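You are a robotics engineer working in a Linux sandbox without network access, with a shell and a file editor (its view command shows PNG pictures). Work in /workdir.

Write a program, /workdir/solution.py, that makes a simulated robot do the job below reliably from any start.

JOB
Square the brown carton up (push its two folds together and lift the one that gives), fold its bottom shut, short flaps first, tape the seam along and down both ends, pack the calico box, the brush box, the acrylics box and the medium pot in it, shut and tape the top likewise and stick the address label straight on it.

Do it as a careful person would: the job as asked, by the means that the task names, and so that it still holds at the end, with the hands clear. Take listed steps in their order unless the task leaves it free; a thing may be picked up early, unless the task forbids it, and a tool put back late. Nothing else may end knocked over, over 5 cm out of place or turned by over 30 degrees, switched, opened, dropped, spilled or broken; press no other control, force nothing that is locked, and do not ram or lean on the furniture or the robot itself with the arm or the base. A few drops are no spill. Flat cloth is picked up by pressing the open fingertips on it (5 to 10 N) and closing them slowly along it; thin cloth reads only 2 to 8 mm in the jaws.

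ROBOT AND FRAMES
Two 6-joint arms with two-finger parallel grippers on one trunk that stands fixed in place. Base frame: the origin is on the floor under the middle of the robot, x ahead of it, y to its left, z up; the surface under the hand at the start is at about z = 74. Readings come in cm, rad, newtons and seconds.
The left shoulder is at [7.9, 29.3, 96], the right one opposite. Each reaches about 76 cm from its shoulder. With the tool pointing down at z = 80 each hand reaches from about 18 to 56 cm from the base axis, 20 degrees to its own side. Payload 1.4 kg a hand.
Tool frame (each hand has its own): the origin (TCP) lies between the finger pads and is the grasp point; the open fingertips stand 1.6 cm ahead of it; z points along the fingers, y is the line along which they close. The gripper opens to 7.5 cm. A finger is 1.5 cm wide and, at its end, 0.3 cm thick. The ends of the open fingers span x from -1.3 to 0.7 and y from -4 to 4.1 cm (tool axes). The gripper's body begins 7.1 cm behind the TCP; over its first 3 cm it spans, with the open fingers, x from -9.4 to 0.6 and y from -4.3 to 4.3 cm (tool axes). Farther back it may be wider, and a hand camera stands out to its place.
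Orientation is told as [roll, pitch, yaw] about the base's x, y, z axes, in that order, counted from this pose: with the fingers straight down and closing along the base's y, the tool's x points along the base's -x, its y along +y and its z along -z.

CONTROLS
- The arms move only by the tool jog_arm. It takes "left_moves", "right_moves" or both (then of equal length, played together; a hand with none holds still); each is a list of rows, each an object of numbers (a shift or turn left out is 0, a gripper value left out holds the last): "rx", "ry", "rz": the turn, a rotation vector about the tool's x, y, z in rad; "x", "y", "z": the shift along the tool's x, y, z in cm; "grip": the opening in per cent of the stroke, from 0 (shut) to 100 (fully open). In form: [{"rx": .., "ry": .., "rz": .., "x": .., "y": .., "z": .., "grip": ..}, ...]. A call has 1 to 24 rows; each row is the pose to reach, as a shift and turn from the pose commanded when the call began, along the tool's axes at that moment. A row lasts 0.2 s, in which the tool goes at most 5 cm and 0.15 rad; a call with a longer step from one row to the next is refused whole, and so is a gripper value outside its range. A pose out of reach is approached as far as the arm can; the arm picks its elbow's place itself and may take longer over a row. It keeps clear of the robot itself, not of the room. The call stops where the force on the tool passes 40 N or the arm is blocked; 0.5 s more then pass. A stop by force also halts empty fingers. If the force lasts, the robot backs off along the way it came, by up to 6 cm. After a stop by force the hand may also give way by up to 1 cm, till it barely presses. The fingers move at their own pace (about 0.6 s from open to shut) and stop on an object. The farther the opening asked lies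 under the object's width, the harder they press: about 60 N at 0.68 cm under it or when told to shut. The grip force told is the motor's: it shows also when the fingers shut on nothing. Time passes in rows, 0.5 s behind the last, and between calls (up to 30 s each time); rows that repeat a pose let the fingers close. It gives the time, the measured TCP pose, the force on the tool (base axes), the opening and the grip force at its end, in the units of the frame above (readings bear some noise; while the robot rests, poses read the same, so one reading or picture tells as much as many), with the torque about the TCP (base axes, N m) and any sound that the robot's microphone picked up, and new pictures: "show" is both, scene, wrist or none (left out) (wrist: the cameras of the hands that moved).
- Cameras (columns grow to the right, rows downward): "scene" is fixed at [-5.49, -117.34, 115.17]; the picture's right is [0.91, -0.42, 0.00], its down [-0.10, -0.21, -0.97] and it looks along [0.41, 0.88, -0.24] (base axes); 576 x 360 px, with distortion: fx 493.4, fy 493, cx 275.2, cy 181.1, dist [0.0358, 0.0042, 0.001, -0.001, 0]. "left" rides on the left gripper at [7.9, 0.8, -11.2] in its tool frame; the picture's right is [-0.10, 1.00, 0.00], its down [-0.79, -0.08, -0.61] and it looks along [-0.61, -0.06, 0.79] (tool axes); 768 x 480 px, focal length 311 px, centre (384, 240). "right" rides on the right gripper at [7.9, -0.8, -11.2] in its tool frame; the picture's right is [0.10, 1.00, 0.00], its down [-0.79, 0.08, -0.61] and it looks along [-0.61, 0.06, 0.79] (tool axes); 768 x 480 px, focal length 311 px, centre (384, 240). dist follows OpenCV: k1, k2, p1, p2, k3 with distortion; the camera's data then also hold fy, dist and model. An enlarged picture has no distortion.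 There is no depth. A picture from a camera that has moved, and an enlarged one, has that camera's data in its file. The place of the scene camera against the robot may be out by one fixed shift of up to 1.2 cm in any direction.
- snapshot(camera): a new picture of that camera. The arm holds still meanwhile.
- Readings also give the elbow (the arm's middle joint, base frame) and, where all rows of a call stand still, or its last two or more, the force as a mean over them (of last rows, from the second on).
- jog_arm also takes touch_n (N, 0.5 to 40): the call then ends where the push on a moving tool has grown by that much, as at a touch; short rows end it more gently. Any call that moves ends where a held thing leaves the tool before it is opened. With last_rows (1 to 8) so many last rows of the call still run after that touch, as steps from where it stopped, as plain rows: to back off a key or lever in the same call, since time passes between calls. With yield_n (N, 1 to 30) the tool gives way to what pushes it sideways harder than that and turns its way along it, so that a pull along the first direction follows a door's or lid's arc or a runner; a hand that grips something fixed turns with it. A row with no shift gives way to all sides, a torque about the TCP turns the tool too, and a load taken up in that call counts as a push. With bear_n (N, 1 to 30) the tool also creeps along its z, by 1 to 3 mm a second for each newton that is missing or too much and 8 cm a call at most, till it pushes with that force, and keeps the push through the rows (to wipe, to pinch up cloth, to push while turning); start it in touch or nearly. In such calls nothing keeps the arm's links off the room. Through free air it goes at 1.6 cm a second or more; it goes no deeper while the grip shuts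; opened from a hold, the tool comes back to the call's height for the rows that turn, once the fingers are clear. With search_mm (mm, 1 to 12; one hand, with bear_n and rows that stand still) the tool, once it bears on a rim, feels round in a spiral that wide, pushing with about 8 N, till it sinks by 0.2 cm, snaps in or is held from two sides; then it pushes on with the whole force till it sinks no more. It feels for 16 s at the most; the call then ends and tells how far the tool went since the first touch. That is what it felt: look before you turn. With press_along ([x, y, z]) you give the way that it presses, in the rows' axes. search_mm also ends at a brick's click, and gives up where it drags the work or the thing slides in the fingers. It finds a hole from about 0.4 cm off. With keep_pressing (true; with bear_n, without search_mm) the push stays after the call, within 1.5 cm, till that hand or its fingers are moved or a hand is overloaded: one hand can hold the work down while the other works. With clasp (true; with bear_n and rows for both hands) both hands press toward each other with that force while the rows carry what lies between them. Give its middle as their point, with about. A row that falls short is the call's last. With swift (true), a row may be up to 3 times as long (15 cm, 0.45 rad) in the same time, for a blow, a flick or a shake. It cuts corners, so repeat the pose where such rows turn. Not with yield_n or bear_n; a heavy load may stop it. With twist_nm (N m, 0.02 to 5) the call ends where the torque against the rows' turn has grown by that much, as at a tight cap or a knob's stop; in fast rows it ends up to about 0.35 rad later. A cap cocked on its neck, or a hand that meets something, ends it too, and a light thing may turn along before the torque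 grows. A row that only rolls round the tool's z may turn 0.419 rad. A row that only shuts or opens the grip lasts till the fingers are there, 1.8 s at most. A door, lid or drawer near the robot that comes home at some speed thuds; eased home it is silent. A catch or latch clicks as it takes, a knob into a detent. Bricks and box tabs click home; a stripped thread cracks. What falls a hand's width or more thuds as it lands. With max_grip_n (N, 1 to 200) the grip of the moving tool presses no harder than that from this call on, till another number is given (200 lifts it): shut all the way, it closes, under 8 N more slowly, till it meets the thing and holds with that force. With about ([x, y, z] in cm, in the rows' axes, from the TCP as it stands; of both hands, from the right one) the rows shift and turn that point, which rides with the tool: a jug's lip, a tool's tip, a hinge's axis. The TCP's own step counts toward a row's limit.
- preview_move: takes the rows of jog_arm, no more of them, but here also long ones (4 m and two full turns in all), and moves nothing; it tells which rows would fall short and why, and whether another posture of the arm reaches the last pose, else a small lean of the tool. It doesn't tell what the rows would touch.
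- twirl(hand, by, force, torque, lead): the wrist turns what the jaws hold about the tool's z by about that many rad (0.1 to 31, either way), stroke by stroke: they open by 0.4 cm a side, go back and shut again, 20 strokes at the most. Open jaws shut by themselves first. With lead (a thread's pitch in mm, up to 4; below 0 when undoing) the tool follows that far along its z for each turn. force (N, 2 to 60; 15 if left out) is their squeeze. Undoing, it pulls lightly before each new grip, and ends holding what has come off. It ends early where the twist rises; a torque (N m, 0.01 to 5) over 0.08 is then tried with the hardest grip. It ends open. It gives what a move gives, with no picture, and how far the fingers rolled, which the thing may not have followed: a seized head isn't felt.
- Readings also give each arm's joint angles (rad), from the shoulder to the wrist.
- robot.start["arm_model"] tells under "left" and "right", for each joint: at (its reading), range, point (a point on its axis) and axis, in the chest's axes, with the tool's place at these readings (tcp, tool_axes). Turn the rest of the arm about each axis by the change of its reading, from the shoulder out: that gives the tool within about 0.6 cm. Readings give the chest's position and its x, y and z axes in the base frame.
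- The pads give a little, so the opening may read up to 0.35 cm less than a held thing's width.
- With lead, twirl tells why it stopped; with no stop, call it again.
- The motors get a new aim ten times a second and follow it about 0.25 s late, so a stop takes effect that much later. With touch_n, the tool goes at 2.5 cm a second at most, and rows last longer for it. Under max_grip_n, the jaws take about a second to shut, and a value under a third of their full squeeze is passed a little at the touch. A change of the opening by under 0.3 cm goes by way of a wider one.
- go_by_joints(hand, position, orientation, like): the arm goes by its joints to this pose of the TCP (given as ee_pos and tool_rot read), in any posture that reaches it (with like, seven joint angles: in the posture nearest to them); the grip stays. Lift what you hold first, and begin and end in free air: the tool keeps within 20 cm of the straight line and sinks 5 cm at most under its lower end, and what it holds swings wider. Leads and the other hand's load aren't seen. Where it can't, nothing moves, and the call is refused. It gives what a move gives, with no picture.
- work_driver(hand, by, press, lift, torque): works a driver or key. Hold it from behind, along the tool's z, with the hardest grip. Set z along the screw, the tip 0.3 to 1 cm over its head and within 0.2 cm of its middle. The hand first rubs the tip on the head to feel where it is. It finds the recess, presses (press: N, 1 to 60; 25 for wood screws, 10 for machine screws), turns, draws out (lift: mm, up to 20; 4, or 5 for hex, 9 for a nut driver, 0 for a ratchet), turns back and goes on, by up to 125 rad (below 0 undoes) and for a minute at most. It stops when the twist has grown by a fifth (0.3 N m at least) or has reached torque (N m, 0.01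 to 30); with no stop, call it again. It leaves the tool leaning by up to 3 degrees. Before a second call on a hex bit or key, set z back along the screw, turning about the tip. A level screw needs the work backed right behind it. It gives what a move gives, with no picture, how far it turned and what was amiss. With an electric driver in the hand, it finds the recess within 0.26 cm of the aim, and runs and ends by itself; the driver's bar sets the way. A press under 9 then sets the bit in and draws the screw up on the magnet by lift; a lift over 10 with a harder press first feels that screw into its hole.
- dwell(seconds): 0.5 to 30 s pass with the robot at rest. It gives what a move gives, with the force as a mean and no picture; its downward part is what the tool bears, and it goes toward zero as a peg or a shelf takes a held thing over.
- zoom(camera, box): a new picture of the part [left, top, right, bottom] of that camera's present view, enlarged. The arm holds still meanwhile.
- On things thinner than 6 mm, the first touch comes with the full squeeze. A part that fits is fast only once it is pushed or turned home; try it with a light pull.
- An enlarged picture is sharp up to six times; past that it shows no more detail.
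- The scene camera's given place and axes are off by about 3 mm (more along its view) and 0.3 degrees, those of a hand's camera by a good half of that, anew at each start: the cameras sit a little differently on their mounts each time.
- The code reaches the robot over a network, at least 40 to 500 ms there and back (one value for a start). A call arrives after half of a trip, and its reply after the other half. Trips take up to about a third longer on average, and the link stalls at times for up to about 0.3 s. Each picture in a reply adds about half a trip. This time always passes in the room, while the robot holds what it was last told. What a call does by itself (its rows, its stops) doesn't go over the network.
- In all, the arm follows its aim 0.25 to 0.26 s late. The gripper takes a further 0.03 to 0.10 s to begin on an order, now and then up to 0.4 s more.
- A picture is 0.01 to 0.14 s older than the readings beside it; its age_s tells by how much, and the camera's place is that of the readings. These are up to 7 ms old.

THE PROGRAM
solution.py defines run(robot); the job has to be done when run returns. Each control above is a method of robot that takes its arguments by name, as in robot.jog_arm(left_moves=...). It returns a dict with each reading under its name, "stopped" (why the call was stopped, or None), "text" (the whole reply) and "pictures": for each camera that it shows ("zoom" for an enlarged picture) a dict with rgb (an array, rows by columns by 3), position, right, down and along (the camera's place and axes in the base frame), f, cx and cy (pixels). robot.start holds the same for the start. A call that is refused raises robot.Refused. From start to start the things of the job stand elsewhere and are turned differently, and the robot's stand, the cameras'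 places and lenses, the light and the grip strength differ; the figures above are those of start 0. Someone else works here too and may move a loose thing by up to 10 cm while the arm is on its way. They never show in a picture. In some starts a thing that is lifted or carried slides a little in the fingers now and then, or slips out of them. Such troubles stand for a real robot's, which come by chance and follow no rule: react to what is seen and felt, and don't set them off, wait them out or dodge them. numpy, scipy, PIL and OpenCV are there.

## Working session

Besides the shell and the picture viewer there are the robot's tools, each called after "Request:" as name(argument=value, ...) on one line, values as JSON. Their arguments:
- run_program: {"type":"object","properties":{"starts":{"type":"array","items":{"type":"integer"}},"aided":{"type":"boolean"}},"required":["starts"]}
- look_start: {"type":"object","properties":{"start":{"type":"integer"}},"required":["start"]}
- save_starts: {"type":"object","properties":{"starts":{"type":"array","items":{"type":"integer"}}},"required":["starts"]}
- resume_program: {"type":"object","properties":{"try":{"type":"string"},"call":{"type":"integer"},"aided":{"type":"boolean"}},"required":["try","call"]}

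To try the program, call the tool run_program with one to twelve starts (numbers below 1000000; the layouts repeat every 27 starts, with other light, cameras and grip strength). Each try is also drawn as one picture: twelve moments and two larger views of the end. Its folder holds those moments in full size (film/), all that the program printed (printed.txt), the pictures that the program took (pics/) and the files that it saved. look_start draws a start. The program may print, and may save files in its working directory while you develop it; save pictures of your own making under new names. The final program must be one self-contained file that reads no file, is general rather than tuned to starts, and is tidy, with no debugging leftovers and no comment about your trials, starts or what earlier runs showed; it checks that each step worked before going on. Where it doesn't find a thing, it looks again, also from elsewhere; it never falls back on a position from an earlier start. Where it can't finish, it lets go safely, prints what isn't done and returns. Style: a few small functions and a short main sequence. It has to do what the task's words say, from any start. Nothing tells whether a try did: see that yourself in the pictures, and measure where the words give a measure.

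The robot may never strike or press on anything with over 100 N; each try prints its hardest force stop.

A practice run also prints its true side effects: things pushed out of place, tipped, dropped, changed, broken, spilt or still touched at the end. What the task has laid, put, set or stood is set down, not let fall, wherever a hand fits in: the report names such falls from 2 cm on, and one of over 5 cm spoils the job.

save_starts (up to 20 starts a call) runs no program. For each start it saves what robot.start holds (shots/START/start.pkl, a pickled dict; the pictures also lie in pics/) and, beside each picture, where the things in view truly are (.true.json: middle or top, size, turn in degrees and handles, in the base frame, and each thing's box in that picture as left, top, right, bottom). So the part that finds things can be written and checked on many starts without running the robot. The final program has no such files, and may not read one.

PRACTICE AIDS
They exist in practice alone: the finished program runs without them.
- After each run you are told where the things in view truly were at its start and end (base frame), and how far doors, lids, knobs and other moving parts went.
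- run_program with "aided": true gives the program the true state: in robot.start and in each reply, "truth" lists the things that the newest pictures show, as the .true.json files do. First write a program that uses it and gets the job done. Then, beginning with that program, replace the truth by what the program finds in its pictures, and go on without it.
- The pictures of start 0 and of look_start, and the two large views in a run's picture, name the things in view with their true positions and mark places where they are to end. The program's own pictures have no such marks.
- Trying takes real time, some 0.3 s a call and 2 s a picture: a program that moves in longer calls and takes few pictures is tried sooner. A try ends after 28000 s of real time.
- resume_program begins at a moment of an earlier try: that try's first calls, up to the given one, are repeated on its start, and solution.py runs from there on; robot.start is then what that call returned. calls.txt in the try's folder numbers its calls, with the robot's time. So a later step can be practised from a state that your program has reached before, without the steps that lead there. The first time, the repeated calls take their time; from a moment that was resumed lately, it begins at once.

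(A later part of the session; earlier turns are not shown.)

View /workdir/tmp/m.png

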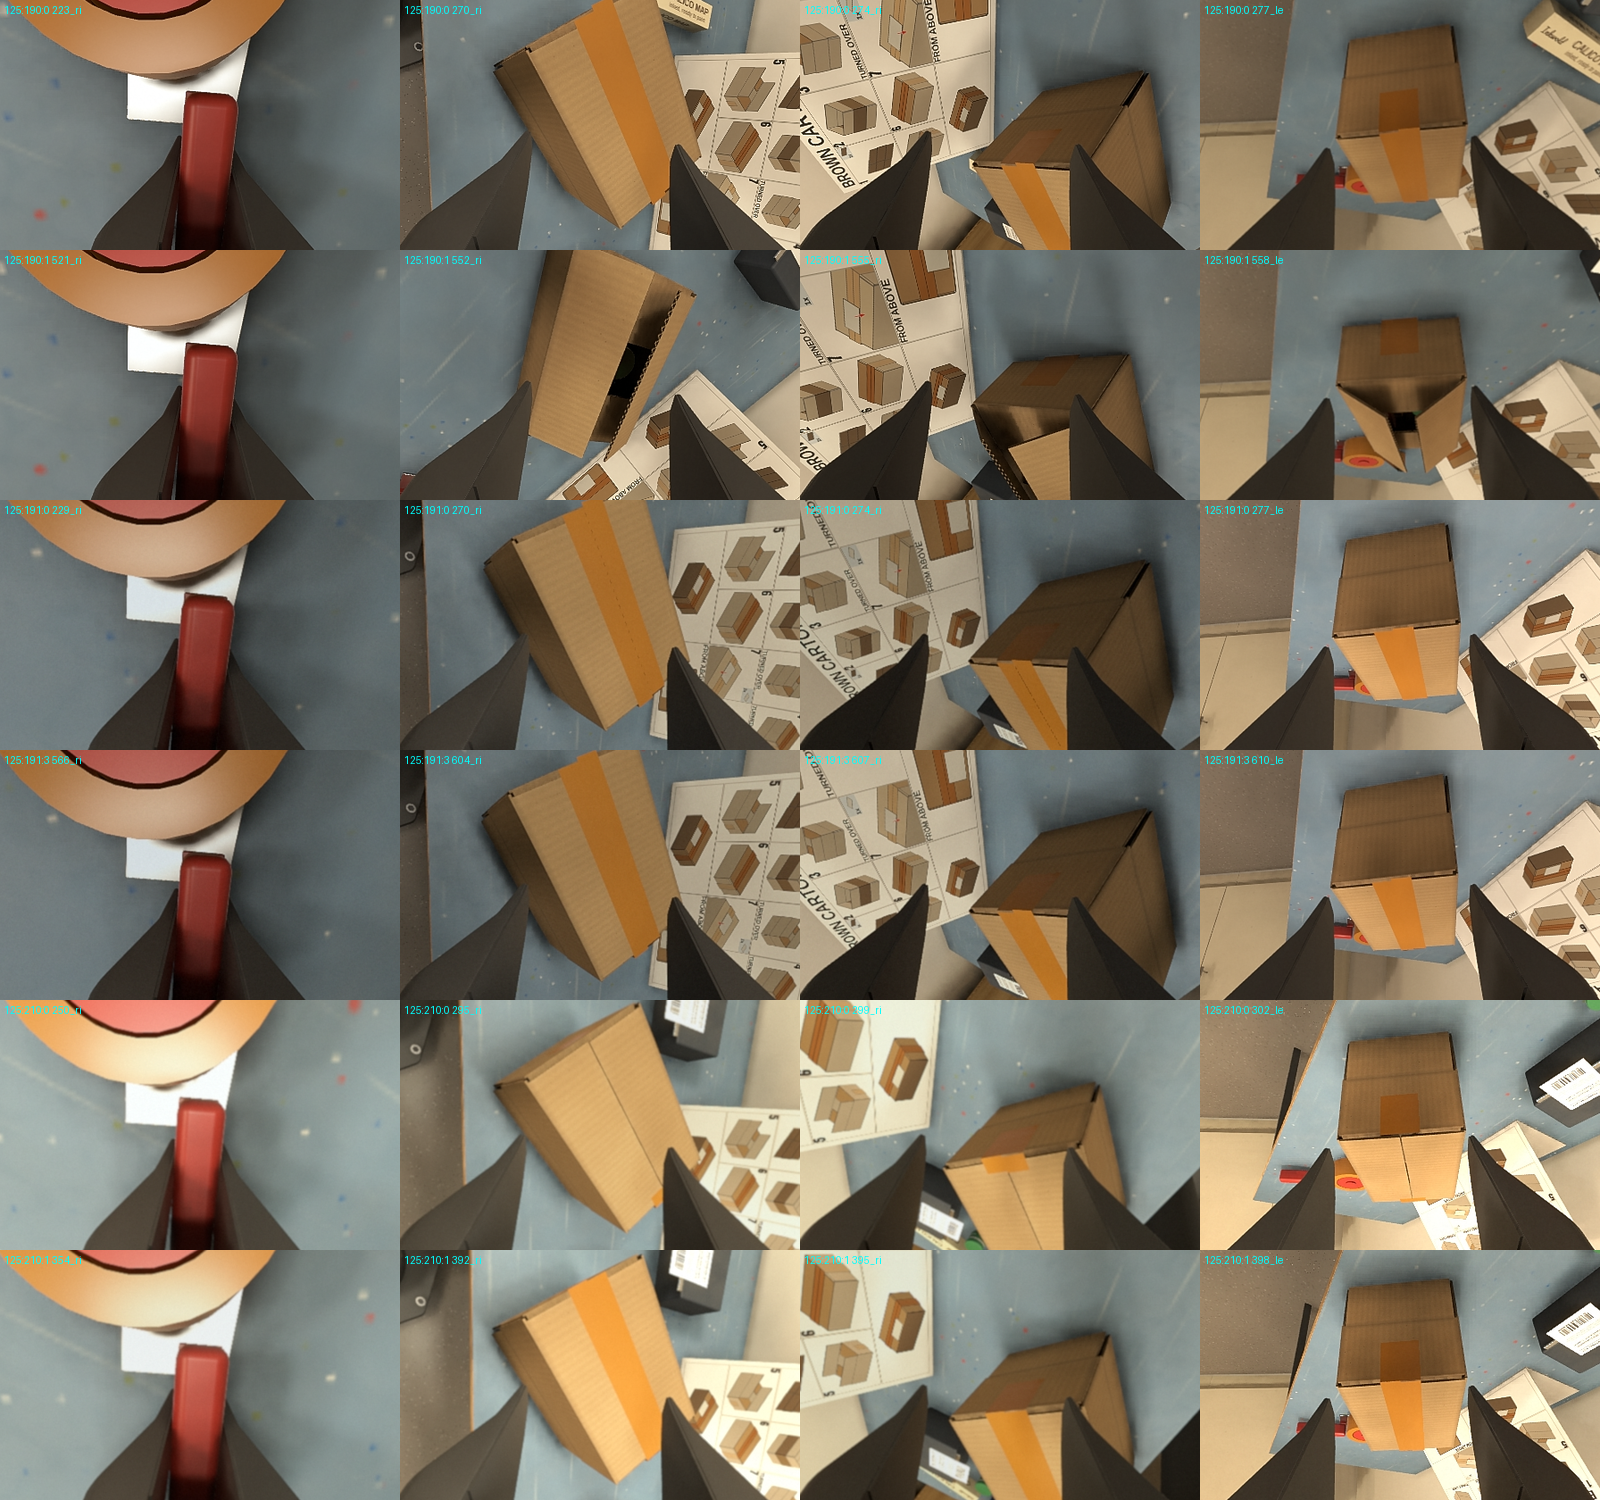

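```bash
cd /workdir && wc -l src/*.py && cat src/h_close.py
```

```text
   438 src/a_core.py
   163 src/b_calib.py
    20 src/c_survey.py
   144 src/d_see.py
   212 src/e_things.py
   196 src/f_bench.py
   269 src/g_square.py
   419 src/h_close.py
   150 src/i_pack.py
    39 src/j_main.py
   144 src/z_dev.py
  2194 total


# ---------------------------------------------------------------- folding and taping

def on_flap(side, angle, up, along=0.0, out=0.35):
    """A point by a flap, from the middle of the carton's mouth."""
    hinge = shift(7.5) if side % 2 else shift(11, 0, -0.4)
    return apply(turn('z', 90 * side) @ hinge @ turn('y', -angle), [out, along, up])


def edge_at(point, bearing, dip, back=0.0):
    """The fingers' straight edge on a point, so far back from their tips."""
    return hand_at(point, toward(bearing, dip), -UP, EDGE - back * UP)


def astride(carton, side, angle, x=-7.7, up=4.8, dip=18):
    """The jaws on both faces of a long flap."""
    sign = 2 - side
    return carton.mouth @ shift(y=7.5 * sign) @ turn('x', sign * angle) @ edge_at([x, sign * 0.17, up], 0, dip)


def against(carton, side, angle):
    """The push that folds a flap to an angle; on a long flap it also pins the carton down in the end."""
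    force = np.clip((angle - min(carton.flaps[side], 60)) / 5, 0, 4.3) + side % 2 * np.interp(angle, [60, 90], [0, 4.5])
    return force * toward(carton.values[2] + 90 * side + 180, min(angle, 90))


def right_tips(carton, point, dip=63, camera_side=175):
    """The right fingertips at a point by the carton's mouth, the hand leaning across it."""
    return carton.mouth @ hand_at(point, toward(153 - dip, dip), toward(camera_side, 0), EDGE)


def on_far_flap(carton, angle, dip=63):
    lever = np.interp(angle, [0, 30, 60, 90], [5.8, 6.4, 6.3, 5.3])   # a short one lets the soft wrist slide off
    return right_tips(carton, on_flap(FAR, angle, lever, dip / 17.5, 0.5), dip), against(carton, FAR, angle)


def on_right_flap(carton, angle, out=0.5):
    lever = np.interp(angle, [60, 90], [6.2, 4.9])
    return right_tips(carton, on_flap(RIGHT, angle, lever, 5.5, out), 82, 207), against(carton, RIGHT, angle)


def splay_long_flaps(bench):
    """Bend both long flaps a little outward, so that the short ones pass between them."""
    rig, carton, outward = bench.rig, bench.carton, 2.5 * bench.carton.pose[:3, 1]
    left = [astride(carton, LEFT, angle, *HIGH_UP) for angle in (carton.flaps[LEFT], -10, -3)]
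    inside, outside = (on_right_flap(carton, angle, -0.3)[0] for angle in (carton.flaps[RIGHT] + 22, -13))
    pinch_flap(bench, left[0])
    rig.move((left[0], -4 * UP), hold=0)
    bench.visit(rig.right, inside, 0); say('inside','l','r')
    rig.move((left[1], outward - 4 * UP), (outside, -outward), speed=4, hold=3); say('splay','l','r')
    rig.move((left[2], FREE), (inside, FREE), speed=5); say('back','l','r')
    carton.jammed = False
    release_flap(bench)


def check_folded(bench, arm):
    bench.carton.jammed = arm.lag > 2.5
    require(not bench.carton.jammed, 'a short flap does not fold')


def crease_far_flap(bench):
    """Bend the far short flap in with the right hand, while two left fingers back the carton and keep it square."""
    rig, carton, rest = bench.rig, bench.carton, bench.carton.flaps[FAR]
    back = carton.mouth @ hand_at([-11.35, 2.5, -1], toward(0, 30), -UP)
    bench.travel(back @ shift(z=-3), on_far_flap(carton, rest - 22)[0], jaws=(7.5, 0))
    rig.settle(*HANDS, tries=1)
    rig.move(back, on_far_flap(carton, rest)[0], speed=6, hold=0)
    way = [on_far_flap(carton, angle) for angle in np.linspace(rest, 112, 12)[1:]]
    rig.move(rig.left.bracing(way, 0.9), way, speed=5, hold=3); say('far','l','r')
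    check_folded(bench, rig.right)
    rig.move([(back @ shift(z=-3), FREE)] * 2, lift_off(rig.right, 6), hold=0)
    carton.flaps[FAR] = 60


def fold_short_flaps(bench):
    """Fold the near flap with the left jaws astride the right long one, the right hand backing; then the far flap."""
    rig, carton = bench.rig, bench.carton
    way = [(carton.mouth @ shift(*on_flap(NEAR, angle, 4.8, 4, 0.6)) @ turn('x', -carton.flaps[RIGHT] / 2)
            @ edge_at([0, -3.25, 0], angle / 10 - 4, 30), against(carton, NEAR, angle))
           for angle in (-25, *range(-5, 96, 10))]
    bench.travel(way[0][0], right_tips(carton, [13.3, -3, -1.5], 75, 190), jaws=(6.5, 0))
    rig.move(way[1], right_tips(carton, [11.5, -3, -1.5], 75, 190), speed=6); say('back','l','r')
    rig.move(way[2:], rig.right.bracing(way[2:], 0.9), speed=6); say('near','l','r')
    check_folded(bench, rig.left)
    bench.visit(rig.right, on_far_flap(carton, 45, 82)[0], 0)
    rig.move(right=[on_far_flap(carton, angle, 82) for angle in (60, 75, 95)], speed=8); say('both','l','r')


def roll_right_flap(bench):
    """Roll the left hand over the finger that holds the near flap, so that the other one bends the right flap in."""
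    rig, carton = bench.rig, bench.carton

    def fork(roll, width, tip=(-6.8, -5.7, 0.2), dip=24, press=4.5):
        """Upright, the inner fingertip has to keep out of the gap beside the near flap."""
        return carton.mouth @ shift(*tip) @ turn('x', -roll) @ edge_at([0, -width / 2, 0], 0, dip), -press * UP
    rig.move(fork(12, 5.7), speed=7, grips=dict(left=5.7), hold=0); say('fork','l')
    rig.move([fork(*step) for step in np.linspace((16, 5.3), (64, 0.2), 10)], speed=7, grips=dict(left=[5.3, 0.2])); say(f'roll {rig.left.width}','l','r')
    rig.move([fork(64, 2.5, press=1), fork(57, 5, (-6.6, -2.7, 2), 0, 0)], speed=7, grips=dict(left=[1.5, 5]), hold=0); say('tip','l')
    rig.move([fork(30, 5, tip, 14, 0) for tip in ((-7.7, -1.4, 2.7), (-14, -1.4, 2.7), (-14, -1.4, 9))], speed=9, hold=0); say('off','l')
    rig.move(right=lift_off(rig.right, 7), speed=10); say('free')
    carton.flaps[[FAR, NEAR, RIGHT]] = 82, 82, 24


def crease_long_flap(bench, side, press):
    """Bend the long flap in the left jaws so far that it stays half shut, and let go of it."""
    rig, carton = bench.rig, bench.carton
    rig.move([(astride(carton, side, angle), -press * UP) for angle in np.linspace(carton.flaps[side], 78, 14)], speed=8); say('77','l','r')
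    rig.move([(astride(carton, side, angle), FREE) for angle in range(70, 39, -5)], speed=8)
    rig.grip(left=4.5); say('open','l')
    rig.move([astride(carton, side, 40, -14), shift(z=6) @ astride(carton, side, 10, -14)], hold=0); say('off','l')
    carton.flaps[side] = 40


def crease_right_flap(bench):
    """Take the right long flap high up, draw the carton back to its stand by it, and crease it."""
    carton = bench.carton
    require(short_flaps_in(carton), 'the right flap does not stay over the short ones')
    pinch_flap(bench, astride(carton, RIGHT, carton.flaps[RIGHT]))
    carton.values[:3] = bench.stand
    crease_long_flap(bench, RIGHT, 4.5)


def short_flaps_in(carton):
    return np.all(carton.flaps[[FAR, NEAR, RIGHT]] > [65, 65, 17])


def held_shut(bench, arm, flaps):
    """Check that a hand's fingertips rest on the right long flap, and that this lies level."""
    carton = bench.carton
    carton.flaps[:] = flaps
    bench.locate(carton, looks=2)
    tip = apply(inv(carton.mouth) @ arm.pose, EDGE); print('   tip',_v(tip))
    require(np.all(np.abs(tip - [0, -3.2, 0.35]) < [10, 3.7, 1]) and carton.flaps[RIGHT] > 75, 'the flaps are not held shut')


def press_right_flap(bench, rest):
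    """Press the right long flap shut against the left hand's hold on the carton."""
    rig, carton = bench.rig, bench.carton
    bench.visit(rig.right, on_right_flap(carton, rest, 2.2)[0], 0)
    way = [on_right_flap(carton, angle) for angle in np.linspace(rest, 92, 6)[1:]]
    rig.move(rig.left.bracing(way), way, speed=6); say('first','l','r')


def fold_long_flaps(bench):
    """Hold the carton by its left long flap and press the right one shut; then crease the left one."""
    rig, carton, flaps = bench.rig, bench.carton, bench.carton.flaps
    require(flaps[RIGHT] > 27, 'the right flap springs open again')
    pinch_flap(bench, astride(carton, LEFT, flaps[LEFT]))
    rig.move((astride(carton, LEFT, flaps[LEFT]), -5 * UP), hold=0)
    press_right_flap(bench, flaps[RIGHT])
    crease_long_flap(bench, LEFT, 2.5)
    carton.creased = carton.stance
    held_shut(bench, rig.right, (90, 40, 90, 90))


def fold_flaps(bench):
    """Bend in those of the four flaps that are not bent in yet."""
    carton = bench.carton
    if carton.jammed:
        splay_long_flaps(bench)
    for tolerance in (2.2, 3):
        if carton.stance == BOTTOM_UP and not short_flaps_in(carton) and abs(carton.values[3] - 90) > tolerance:
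            next_lift(bench, False)   # the two left fingers set its end square
    if carton.flaps[FAR] < 50:
        crease_far_flap(bench)
    if not short_flaps_in(carton):
        fold_short_flaps(bench)
        roll_right_flap(bench)
        bench.locate(carton, carton.forms()[2:3])
    if carton.flaps[RIGHT] < 34:
        crease_right_flap(bench)
        bench.locate(carton)
    fold_long_flaps(bench)


def bar_long_flaps(bench):
    """Press the left long flap shut with the left fingers laid across both, and take the right hand off."""
    rig, K = bench.rig, bench.carton.mouth

    def bar(angle, press=0, above=0):
        bearing = np.interp(angle, [35, 80], [-50, -72])
        return K @ edge_at(on_flap(LEFT, angle, 7.5) + above * UP, bearing, 8, 2.4), -press * UP
    bench.visit(rig.left, bar(33, 0, 3)[0], 1)
    rig.move([bar(33, 0, 1), bar(45, 1)], speed=6, hold=0); say('52','l')
    if rig.right in rig.free_arms():
        press_right_flap(bench, 50)
    rig.move([bar(52, 4), bar(60, 5), bar(70, 5), bar(80, 8), bar(90, 8)], speed=6); say('90','l','r')
    rig.move(right=lift_off(rig.right, 4))
    held_shut(bench, rig.left, 90)


def swivel_needed(bench, place):
    """By how much the tape gun has to be turned at a place for the right hand to reach its handle."""
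    gun = bench.gun
    for by in sorted(range(-160, 161, 8), key=abs):
        if bench.holds(gun, on_table(*gun.swivelled(place, by)), [bench.rig.right], gun.styles()):
            return by + 15 * np.sign(by)
    raise Unfinished('the tape gun is out of reach')


def swivel_gun(bench, by):
    """Turn the tape gun where it lies, with the fingertips at the end of its handle."""
    rig, gun, side = bench.rig, bench.gun, np.sign(by)

    def peg(share, off, z):
        end, middle = apply(on_table(*gun.swivelled(gun.values, share * by)), [[x, side * off - 1.7, z] for x in (-13, -9)])
        point = end if np.hypot(*(end - rig.right.base)[:2]) < 68 else middle
        outward = heading(point - rig.right.base)
        return hand_at(point, toward(outward, 48), toward(outward - 90 * side, 0))
    bench.visit(rig.right, peg(0, 4.8, 7), 0)
    rig.move(right=[peg(0, 4.8, 2), *(peg(s, 2, 2) for s in np.linspace(0, 1, 9)), peg(1, 4.8, 2), peg(1, 4.8, 7)], speed=7)
    gun.values = gun.swivelled(gun.values, by)
    bench.locate(gun)


def face_gun(bench):
    if by := swivel_needed(bench, bench.gun.values):
        swivel_gun(bench, by)


def roll_gun(bench):
    """Roll the fallen tape gun by its handle till it tips onto its next side."""
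    rig, gun, arm = bench.rig, bench.gun, bench.rig.right

    def rolled(angle, height):
        T = on_table(*plan[2]) @ turn('x', angle - 90 * gun.quarters) @ inv(gun.rest)
        return shift(z=TABLE + height - apply(T, gun.bulk()[1])[:, 2].min()) @ T @ arm.grasp
    face_gun(bench)
    plan = bench.plan(gun, bench.places(gun, (56, -48, -44), [0], bench.others(gun), 5))
    require(plan, 'there is no room to turn the tape gun over')
    take(bench, gun, arm, plan[1])
    rig.swing(right=rolled(0, 2), over=3)
    last = (82, 56)[gun.quarters % 2]
    rig.move(right=[rolled(last / 2, 1.5), rolled(last, 1), rolled(last, 0)], speed=7)
    arm.hold(None)
    rig.grip(right=7)
    rig.move(right=[shift(z=z) @ arm.fk(arm.goal) @ shift(z=-8) for z in (0, 6)], speed=7)
    gun.values = plan[2]
    bench.locate(gun, looks=3)


def right_gun(bench):
    """Find the tape gun, and get it to lie on its plate; gives its pose."""
    bench.locate(bench.gun)
    for _ in range(5):
        if not bench.gun.quarters:
            return bench.gun.pose
        roll_gun(bench)
    raise Unfinished('the tape gun does not turn over')


def ready_gun(bench):
    """Lay the tape gun so that the right hand can take it the way that it tapes; gives that grasp."""
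    gun, arm = bench.gun, bench.rig.right
    grasp, kept = gun.grasp(180, 0, 20), [space((-12, 21), (-20, 8), bench.stand)] + bench.others(gun)
    if arm.ik(right_gun(bench) @ grasp)[1] < -0.03 or kept[0].distance(apply(gun.pose, gun.foot())) < -3:
        face_gun(bench)
        places = bench.places(gun, (58, -50, 48), range(-12, 25, 6), kept)
        require(carry(bench, gun, (place for place in places if reaches(arm, on_table(*place) @ grasp))),
                'the tape gun cannot be laid ready')
    return grasp


def take_gun(bench):
    """Take the tape gun for taping, and see how it sits in the hand."""
    gun, arm = bench.gun, bench.rig.right
    for _ in range(3):
        grasp = ready_gun(bench)
        with contextlib.suppress(Unfinished):
            take(bench, gun, arm, grasp)
            arm.hold(gun, inv(gun.pose) @ arm.pose)
            if gun.stays(bench.rig.look('right')):
                return
            let_go(bench.rig, arm, 3)
    raise Unfinished('the tape gun cannot be taken')


def put_gun_back(bench):
    gun, place = bench.gun, bench.gun_place
    if not close(right_gun(bench), on_table(*place), 2.5, 12):
        face_gun(bench)
        by = swivel_needed(bench, place)
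        carry(bench, gun, bench.places(gun, gun.swivelled(place, by), (0, -8, 8), bench.others(gun), 0.5))
        if by:
            swivel_gun(bench, wrap(place[2] - gun.values[2]))
    require(close(gun.pose, on_table(*place), 4, 22), 'the tape gun is not back in its place')


class Roller:
    """Leads the roller of the held tape gun: x runs along the seam, z is the height over it."""

    def __init__(self, bench):
        self.rig, self.arm, self.grasp = bench.rig, bench.rig.right, bench.rig.right.grasp
        self.K = bench.carton.mouth @ shift(0, 0.3, 0.35)   # the gun's weight bends the wrist aside
        self.arm.tip = apply(inv(self.grasp), Gun.ROLLER)

    @property
    def place(self):
        return apply(inv(self.K) @ self.arm.pose, self.arm.tip)[::2]

    def stage(self, x, z, tilt, push_x=0.0, push_z=0.0):
        away = np.interp(x, [-12.3, -10.5], [8, 0])   # from the left elbow
        T = self.K @ shift(x, 0, z) @ turn('x', 90 + away) @ turn('z', tilt - 90) @ shift(*-Gun.ROLLER)
        return T @ self.grasp, self.K[:3, :3] @ [push_x, 0, push_z]

    def roll(self, *steps, braced=False, speed=3, hold=0):
        """Take the roller through steps; a bracing left hand pushes back."""
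        way = [self.stage(*step) for step in steps]
        self.rig.move(self.rig.left.bracing(way) if braced else None, way, speed=speed, hold=hold); say(_v(steps[-1]),'r')
        return self.place

    def roll_to(self, x, z, tilt, push_x=0.0, push_z=0.0, **options):
        """Bring the roller to a place, making up for the soft arm's lag; pressed on, it does not roll back."""
        aim, pressed = np.array([x, z], float), np.abs([push_x, push_z]) > 1
        ahead = aim - self.place
        for _ in range(4):
            lag = (x, z) - self.roll((*aim, tilt, push_x, push_z), hold=1, **options)
            require(np.abs(lag).max() < 2.2, 'the tape gun ran off the carton')
            lag *= ~pressed & ((lag * ahead > 0) | ~pressed.any())
            if np.abs(lag).max() < 0.5:
                break
            aim += 0.6 * lag
        return self.place

    def raising_way(self):
        """The way that turns the gun from lying to upright, with its nose just over the table."""
        def held(x, y, bearing, pitch):
            T = self.K @ shift(x, y) @ turn('z', bearing) @ turn('y', pitch) @ shift(-3.7, -1, -2.9)
            return shift(z=TABLE + 3 - apply(T, [15.4, 0, 0])[2]) @ T @ self.grasp
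        return [held(*step) for step in ((27, -16, 110, 26), (24, -17, 135, 42), (23, -18, 160, 53),
                                         (23, -17, 210, 62), (24, -10, 255, 74), (25, -1, 270, 82))]

    def up_far_end(self):
        self.roll((17, -5, 10), (14.5, -5, 8), speed=10)
        self.roll((12.6, -5, 5))
        wall = self.roll_to(12.7, -5, 5, -5, braced=True)[0]
        self.roll_to(wall, -0.8, 5, -5, braced=True)
        self.roll((wall, -0.8, 5), (wall, 2.4, 2), braced=True)
        self.K = self.K @ shift(wall - 12.65)

    def along_seam(self):
        self.roll_to(8.9, 2.3, 0)
        x, top = self.roll((9, 1, 0), hold=2)
        top = self.roll((x, top, 0, -0.3, -7), hold=2)[1]
        top = self.roll_to(5.7, top, 10, -0.5, -7)[1]
        self.rig.move(lift_off(self.rig.left, 4) + [self.K @ edge_at([0, 9, 3], -68, 33)])
        for x, tilt in ((-2, 25), (-7.5, 38), (-9.6, 42)):
            top = self.roll_to(x, top, tilt, -0.8, -7.5, speed=4)[1]
        return top

    def brace(self):
        """Pin the carton with the left hand against the roller's push, as hard as the arm allows."""
        T = self.K @ edge_at([1, 4.5, 0], -62, 37)
        self.rig.move([shift(z=2) @ T, T, (T, -8 * UP)], speed=8, hold=0)
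        for press in (11.5, 10.5, 9.5, 8.5):
            self.rig.move((T, self.K[:3, :3] @ [-0.24 * press, 0, -press]), speed=8); say('brace','l')
            if not self.rig.reply['stopped']:
                break

    def down_near_end(self, top):
        self.roll((*self.place, 42), (-11.5, top + 0.3, 45), (-13.5, top, 47))
        self.brace()
        self.roll_to(-13.8, -2, 47)
        wall = self.roll((-12.5, -2.2, 47), hold=2)[0]
        wall = self.roll_to(wall, -1.7, 47, 6)[0]
        self.roll_to(wall, -5.6, 47, 6); shot('down',self.K[:3,3],18)
        self.roll((wall, -5.3, 47, 2), (wall - 0.4, -5.3, 28, 2), (wall - 2.4, -5, 28), speed=4)


def run_tape(bench):
    """Roll the tape up the far end, along the seam and down the near end, and cut it there."""
    rig, arm, roller = bench.rig, bench.rig.right, Roller(bench)
    raising = roller.raising_way()
    rig.move(right=lift_off(arm, 3.5) + raising, speed=12, hold=0)
    with contextlib.suppress(Unfinished):
        roller.up_far_end()
        roller.down_near_end(roller.along_seam())
    x, z = roller.place
    rig.move(lift_off(rig.left, 5), [(arm.pose, FREE), roller.stage(1.08 * x, 6, 20 - 0.7 * x)], speed=10)
    bench.travel(PARK['left'])
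    roller.roll((17, 6, 25), (20, 3, 10), speed=18)
    rig.move(right=raising[::-1] + [shift(z=5) @ bench.gun.pose @ roller.grasp], speed=12, hold=0)
    require(arm.load, 'the tape gun slipped out of the fingers')


def taped(bench):
    """Look at the seam and at both ends; tells whether all marks on them are under tape."""
    rig, carton = bench.rig, bench.carton
    bench.locate(carton)
    K, above = carton.mouth, bench.view
    far, near = (bench.look_at(arm, apply(K, [x, 0, -3]), distance, 40, carton.values[2] + bearing)
                 for arm, x, distance, bearing in ((rig.right, 17, 28, 115), (rig.left, -11, 35, -8)))
    seam = [max(tape_contrast(view, K, x) for view in (above, near, far)) for x in np.linspace(-9.8, 9.4, 12)]
    shaded = [tape_contrast(far, K, 11.35, z) for z in (-1.7, -3.2)]
    lit = [tape_contrast(near, K, -11.35, z) for z in (-1.7, -3.2, -4.7)]
    print('tape',_v(np.array(seam+shaded+lit)*100,0)); far.info = near.info = 'carton', carton.values.copy(), carton.stance, True; keep('end',far); keep('endl',near)
    covered = min(seam) > 0.33 and min(lit) > 0.15 and min(shaded) > 0.05 or G.get('dry')
    if not covered:
        carton.find([above, far, near], 2, carton.forms())   # the low views show how far the flaps have sprung open
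    return covered


def close_carton(bench, stance):
    """Stand the carton with an open end up, fold that shut and tape it."""
    creased = bench.carton.creased == stance
    if creased and taped(bench):
        return
    stand_carton(bench, stance)
    ready_gun(bench)
    bench.locate(bench.carton)
    stand_carton(bench, stance); checkpoint(f'stand{stance}')
    if not creased:
        fold_flaps(bench)
    bar_long_flaps(bench); checkpoint(f'fold{stance}')
    take_gun(bench)
    run_tape(bench)
    put_down(bench, bench.rig.right, bench.gun.values)
    require(taped(bench), 'the tape does not cover the seam and both ends')
```

```bash
cd /workdir && cat go final mk dryall ms lg pm; ls runs | tail -30; cat src/z_dev.py
```

```text
#!/bin/bash
# usage: ./go upto [checkpoint [nodry]]
cd /workdir; echo "def experiment(rig,S): steps(rig,S,'$1')" > exp/go.py; shift; ./mk exp/go.py "$@"
#!/usr/bin/env python3
# build the clean solution.py from src
import glob,re,ast,sys
src=''.join(open(f).read() for f in sorted(glob.glob('/workdir/src/[a-y]_*.py')))
DEV=re.compile(r"(say|shot|keep|checkpoint|note_mishap)\(|print\('|\w+\.info = ")
out=[]
for line in src.split('\n'):
    body=line.lstrip(); indent=line[:len(line)-len(body)]
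    parts=body.split('; ')
    if any(DEV.match(p) for p in parts):
        parts=[p for p in parts if not DEV.match(p)]
        if not parts: continue
        assert len(parts)==1,line
        line=indent+parts[0]
    out.append(line.replace(" or G.get('dry')",''))
text=open('/workdir/src/header.txt').read()+'\n'.join(out)
ast.parse(text); assert not re.search(r'\bG[\[.]|_v\(|\b(say|shot|keep|checkpoint|inhand)\(',text)
open(sys.argv[1] if sys.argv[1:] else '/workdir/solution.py','w').write(text)
print(len(out),'lines; longest',max(map(len,out)),'; over 120:',sum(len(l)>120 for l in out))
#!/bin/bash
# usage: ./mk exp/file.py [checkpoint.pkl]
cd /workdir
{ echo "import os; os.environ['OPENBLAS_NUM_THREADS']='1'"; cat $(ls src/[a-y]_*.py) src/z_dev.py exp/common.py $1; if [ -n "$2" ]; then echo "RESUME='/workdir/$2'"; else echo "RESUME=None"; fi; } > solution.py
python3 -m py_compile solution.py; date +%T
[ -n "$2" ] && [ -z "$3" ] && python3 tools/dry.py
true
#!/bin/bash
# ./dryall starts... : dry runs, two at a time, worst value per kind of message
cd /workdir; mkdir -p tmp/d; rm -f tmp/d/*
printf '%s\n' "$@" | xargs -P2 -I{} sh -c 'python3 tools/dry.py {} > tmp/d/{}.txt 2>&1'
python3 - <<'P'
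import glob,re,collections
D=collections.defaultdict(dict)
for f in sorted(glob.glob('/workdir/tmp/d/*.txt'),key=lambda f:int(f.split('/')[-1][:-4])):
    s=f.split('/')[-1][:-4]
    for l in open(f):
        l=l.strip()
        if l.startswith(('##','style','end ','strip','tape ','label ','inhand','tip ')): continue
        m=re.match(r'lean (\w+):\d+ (\w+) ([\d.]+)cm (\d+)deg',l)
        if m: k=f'lean {m[1]} {m[2]}'; D[k][s]=min(D[k].get(s,(0,'')),(-int(m[4]),'' if m[3]=='0.0' else m[3]+'cm')); continue
        m=re.match(r'([\w>]+) \d+ (.*)',l)
        if not m or l.startswith('at'): print(s,l); continue
        for p in m[2].split('; '):
            w=p.split()
            if w[0]=='limit': k,v=f'{m[1]} limit {w[1]} {w[2]}',(-float(w[3]),'')
            else: k,v=f"{m[1].replace('>travel>swing','>T').replace('persevere>','')} {w[0]}",(float(w[1]),w[2])
            D[k][s]=min(D[k].get(s,(9,'')),v)
for k,d in D.items():
    o=sorted(d.items(),key=lambda t:t[1]); print(k,f'n={len(d)}:',', '.join(f'{s}: {v[0]} {v[1]}' for s,v in o[:3]))
P
#!/bin/bash
# ./ms run : mishaps of each start of a run
cd /workdir; for d in runs/${1}_start*; do echo "## $d"; grep -E "Mishap|  at \[|EXC|GAVE|^label|^tape|^strip|^end|!!" $d/out.txt | grep -v 'heard: [rs]' | sed -E 's/ hand out of reach: row [0-9]+ .row [0-9]+://; s/ and [0-9.]+ rad.//; s/ .hand on something outside.//' | awk '{k=$0; gsub(/[0-9.]/,"",k); if(k==p&&k~/!!/){n++}else{if(n)print "   (+"n")"; n=0; print}; p=k}' | cut -c1-${2:-130}; done
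#!/bin/bash
# ./lg run_start from to [width]
cd /workdir; python3 - "$@" <<'P'
import sys,re
d,a,b=sys.argv[1].replace(':','_start'),int(sys.argv[2]),int(sys.argv[3]); w=int(sys.argv[4]) if len(sys.argv)>4 else 135; n=0; h=''
for l in open(f'runs/{d}/out.txt'):
    m=re.search(r'\[(\d+)\]',l); n=int(m[1]) if m else n
    if not a<=n<=b: continue
    m=re.match(r'\s+\[\d+\] !! heard: ([a-z, ]*)$',l)
    if m: h+=f' <{m[1]}>'; continue
    print(l.rstrip()[:w]+h); h=''
P
#!/usr/bin/env python3
# ./pm RUN:START from to [cols] [width]: montage of pics
import sys,glob
from PIL import Image,ImageDraw
d='runs/'+sys.argv[1].replace(':','_start'); a,b=int(sys.argv[2]),int(sys.argv[3]); cols=int(sys.argv[4]) if sys.argv[4:] else 4; W=int(sys.argv[5]) if sys.argv[5:] else 400
fs=[f for f in sorted(glob.glob(d+'/pics/*.png')) if a<=int(f.split('/')[-1][:3])<=b]; H=W*480//768
out=Image.new('RGB',(W*cols,H*((len(fs)+cols-1)//cols)))
for k,f in enumerate(fs):
    im=Image.open(f).convert('RGB').resize((W,H),Image.LANCZOS); ImageDraw.Draw(im).text((4,4),f.split('/')[-1][:5],fill='cyan'); out.paste(im,(k%cols*W,k//cols*H))
out.save('tmp/m.png')
122_start173
122_start174
122_start175
122_start176
122_start177
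123_start178
123_start179
123_start180
123_start182
123_start183
123_start184
123_start185
123_start186
123_start187
123_start188
123_start195
123_start198
124_start183
125_start189
125_start190
125_start191
125_start192
125_start193
125_start194
125_start196
125_start197
125_start209
125_start210
125_start214
125_start222


# ================================================================ DEV HARNESS
import pickle, os, traceback, time
np.set_printoptions(precision=1, suppress=True, linewidth=220)
_out = None
def print(*a):
    global _out
    if _out is None: _out = open('out.txt', 'a')
    _out.write(' '.join(str(x) for x in a) + '\n'); _out.flush()
class Rec:
    def __init__(s, robot, n=0):
        s.__dict__.update(r=robot, n=n, start=robot.start, Refused=robot.Refused, truth={}, t=robot.start.get('time', 0), log=[], fresh=set())
        s.note(robot.start)
    def note(s, r):
        s.fresh = set()
        for t in r.get('truth', []):
            k = t['name'].replace('brown carton ', ''); s.truth[k] = t; s.fresh.add(k)
        s.t = r.get('time', s.t)
    def __getattr__(s, k):
        if k.startswith('__'): raise AttributeError(k)
        def call(**kw):
            s.n += 1
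            r = getattr(s.r, k)(**kw); s.note(r)
            s.log.append((s.n, k, {a: b for a, b in r.items() if a not in ('pictures', 'text')}))
            extra = [l for l in r.get('text', '').split('\n') if not l.startswith(('time', 'left_', 'right_', 'chest', 'left joints', 'right joints', 'stops so')) and 'it has an f' not in l and l]
            extra = [re.sub('; the commanded.*|, approached as far as the arm can| .the readings are.*|the arm w(as|ould) ', '', l) for l in extra if not l.startswith('stopped in') or 'left the tool' not in l]
            if extra and k != 'snapshot': print(f'   [{s.n}] !!', ' / '.join(extra)[:200])
            return r
        return call
G = {}
def _v(a, k=1): return ','.join(f'{x:.{k}f}' for x in a).replace('-0.0', '0').replace('0.', '.') if np.abs(a).max() < 10 else ','.join(f'{x:.{k}f}' for x in a)
def state():
    R = G['rec']; T = R.truth; b = G['S'].get('bench'); o = ''
    f = lambda k: f"{T[k]['now']:.0f}" if k in R.fresh else '?'
    if not T or not b: return o
    tv = true_values(b.carton)
    if tv is not None: o += f"C{_v(apply(inv(b.carton.pose), [*tv[:2], 0])[:2])} y{wrap(tv[2] - b.carton.values[2]):.0f} "
    if 'brown carton' in R.fresh: o += f"t{T['brown carton']['tilt']} "
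    o += 'W' + f('left wall' if 'left wall' in R.fresh else 'right wall')
    e = {1: 'bottom', 3: 'top'}.get(b.carton.stance)
    if e: o += ' F ' + ' '.join(f(f'{k} {e} flap') for k in (('right', 'back', 'left', 'front') if e != 'top' else ('right', 'front', 'left', 'back')))
    return o
def say(tag, *hands):
    R = G['rec']; rig = G['rig']; o = f'[{R.n}] {tag}'
    for h in hands:
        a = rig.arms[{'l': 'left', 'r': 'right'}.get(h, h)]; g = a.fk(a.goal)
        b = G['S'].get('bench'); C = b.carton.pose[:3, :3] if b else np.eye(3)
        o += f" {h[0]} d{_v((apply(a.pose, a.tip) - apply(g, a.tip)) @ C)} F{_v(a.felt() @ C, 0)}"
    st = state(); a, _, b = st.partition('W'); print(o, '|', a.replace(' t90 ', '').replace(' t0 ', ''), 'W' + b if b != G.get('lastW') else ''); G['lastW'] = b
def shot(tag, at=None, r=22, cams=()):
    R = G['rec']
    if at is not None:
        v = G['scene']; u = v.project(at); s = r * v.K[0, 0] / np.linalg.norm(np.array(at) - v.T[:3, 3]); s = min(s, 287)
        x, y = np.clip(u[0], s, 576 - s), np.clip(u[1], s / 1.6, 360 - s / 1.6)
        p = R.zoom(camera='scene', box=[float(b) for b in (x - s, y - s / 1.6, x + s, y + s / 1.6)])['pictures']['zoom']
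        keep(tag + '_s', View(p))
    for c in cams: keep(tag + '_' + c[0], G['rig'].look({'l': 'left', 'r': 'right', 's': 'scene'}.get(c, c)))
def keep(tag, view):
    R = G['rec']; os.makedirs('v', exist_ok=True)
    cv2.imwrite(f'v/{R.n:03d}_{tag}.jpg', view.rgb[:, :, ::-1], [1, 95])
    d = dict(view.__dict__); d['arm'] = None; d['hand'] = view.arm.hand if view.arm else None; d['truth'] = {k: R.truth[k] for k in R.fresh}
    d['poses'] = {h: a.pose for h, a in G['rig'].arms.items()}; d['joints'] = {h: a.joints for h, a in G['rig'].arms.items()}; d['widths'] = {h: a.width for h, a in G['rig'].arms.items()}
    d['rgb'] = cv2.imencode('.png', view.rgb)[1]; d['free'] = cv2.imencode('.png', view.free)[1]
    d = {k: v for k, v in d.items() if not k.startswith('_')}
    pickle.dump(d, open(f'v/{R.n:03d}_{tag}.pkl', 'wb'))
class _P(pickle.Pickler):
    def persistent_id(s, o):
        if o is G['rig']: return 'rig'
        if isinstance(o, type) and globals().get(o.__name__) is o and o.__module__ == Thing.__module__: return o.__name__
class _U(pickle.Unpickler):
    def persistent_load(s, k): return G.get('rig') if k == 'rig' else globals()[k]
def checkpoint(name):
    import io
    R = G['rec']; rig = G['rig']; b = io.BytesIO(); _P(b).dump(G['S'])
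    if any(a.load for a in rig.arms.values()) or os.path.exists(f'ck_{name}.pkl'): return
    pickle.dump(dict(n=R.n, arms={h: a.__dict__ for h, a in rig.arms.items()}, S=b.getvalue(), truth=R.truth, start=G['start'], name=name), open(f'ck_{name}.pkl', 'wb'))
    print(f'== checkpoint {name} at call {R.n}, {R.t:.0f} s, real {time.time()-G["t0"]:.0f}')
def true_values(th):
    R = G['rec']; T = R.truth; k = {'stuck label': 'address label', 'tape gun': 'red tape gun', 'carton': 'brown carton'}.get(th.name, th.name)
    if th.name != 'carton':
        if k not in R.fresh: return None
        return np.r_[T[k]['centre'][:2], th.values[2] + wrap(T[k]['yaw'] + 90 * ('label' in k) - th.values[2], th.symmetry)]
    if 'right wall' not in R.fresh or 'left wall' not in R.fresh:
        if 'brown carton' in R.fresh and th.stance % 2:
            yaw = th.values[2] + wrap(T['brown carton']['yaw'] - th.values[2], 180)
            return np.r_[np.array(T['brown carton']['centre'][:2]) + 7.68 * (2 - th.stance) * toward(yaw + 90, 0)[:2], yaw, 90]
    for a, b in (('left wall', 'right wall'),):
        if a in R.fresh and b in R.fresh:
            p, q = np.array(T[a]['centre']), np.array(T[b]['centre'])
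            return np.r_[(p + q)[:2] / 2, heading(q - p), T[a]['now']]
def _hook(cls):
    f = cls.find
    def find(th, views, reach, *a):
        k = dict(flaps=getattr(th, 'stance', 0) % 2)
        if G.get('dry') and len(views) < 8: return True
        t = time.process_time(); ok = f(th, views, reach, *a); tv = true_values(th)
        if len(views) < 8: views[-1].info = th.name, th.values.copy(), getattr(th, 'stance', ''), ok; keep('f' + th.name[:3], views[-1])
        if len(views) < 8 or not ok: print(f"[{G['rec'].n}] find {th.name[:6]} {'' if ok else 'FAILED'} s{G['support']:.2f} {_v(th.values[:4])} {_v(th.values[4:8], 0) if k.get('flaps') else ''}", '' if tv is None else f'err {_v(th.values[:len(tv)] - tv)}', state().split('W')[-1] if k.get('flaps') else '')
        return ok
    cls.find = find
_hook(Thing); _hook(Carton)
def _gunfind(th, views, reach, *a, f=Gun.find):
    if G.get('dry') and len(views) < 8:
        if len(views) == 3: th.__init__(th.values, max(th.quarters - 1, 0))
        return True
    ok = f(th, views, reach, *a)
    if th.quarters: print('   quarters', th.quarters, 'true tilt', G['rec'].truth.get('red tape gun', {}).get('tilt'))
    return ok
Gun.find = _gunfind
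def _accept(th, fits, least=.6, f=Thing.accept): G['support'] = max(s for v, s in fits); return f(th, fits, least)
Thing.accept = _accept
def _survey(rig, f=survey):
    V = f(rig)
    for i, v in enumerate(V): keep(f'sv{i:02d}', v)
    return V
survey = _survey
def _check(arm, f=Arm.check_load):
    if not G.get('dry'): f(arm)
Arm.check_load = _check
class Abort(Exception): pass
def note_mishap():
    import sys
    e = sys.exc_info()[1]; print(f"   at [{G['rec'].n}]", '>'.join(f.name for f in traceback.extract_tb(e.__traceback__)[1:] if f.name not in ('<lambda>', 'require', 'run_joints', 'play')))
    shot('mishap', [45, -15, 80], 40); G['mis'] = G.get('mis', 0) + 1
    if G['mis'] > G.get('patience', 9) or G.get('dry'): raise Abort()
def run(robot):
    import io, glob
    G['t0'] = time.time(); cv2.setNumThreads(1); ck = None
    if RESUME:
        cks = [pickle.load(open(f, 'rb')) for f in glob.glob(RESUME)]
        ck = min(cks, key=lambda c: sum(np.abs(c['arms'][h]['motors'] - np.delete(robot.start[h + '_joint angles'], 2)).sum() for h in HANDS) + abs(c['start']['pictures']['scene']['f'] - robot.start.get('pictures', {}).get('scene', c['start']['pictures']['scene'])['f']))
    G['rec'] = R = Rec(robot, ck['n'] if ck else 0)
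    G['start'] = R.start = ck['start'] if ck else robot.start
    G['rig'] = rig = Rig(R); G['scene'] = View(R.start['pictures']['scene']); G['S'] = {}
    if ck:
        for h, d in ck['arms'].items(): rig.arms[h].__dict__.update(d)
        R.truth = {**ck['truth'], **R.truth}; G['S'] = _U(io.BytesIO(ck['S'])).load(); G['from'] = ck['name']
    try:
        experiment(rig, G['S'])
    except Exception as e:
        print('EXC', repr(e), ' > '.join(f'{f.name}:{f.lineno}' for f in traceback.extract_tb(e.__traceback__)[1:]))
    print(f'end {R.n} calls {R.t:.0f} s real {time.time()-G["t0"]:.0f} cpu {time.process_time():.0f}')
    pickle.dump(R.log, open('log.pkl', 'wb'))
```

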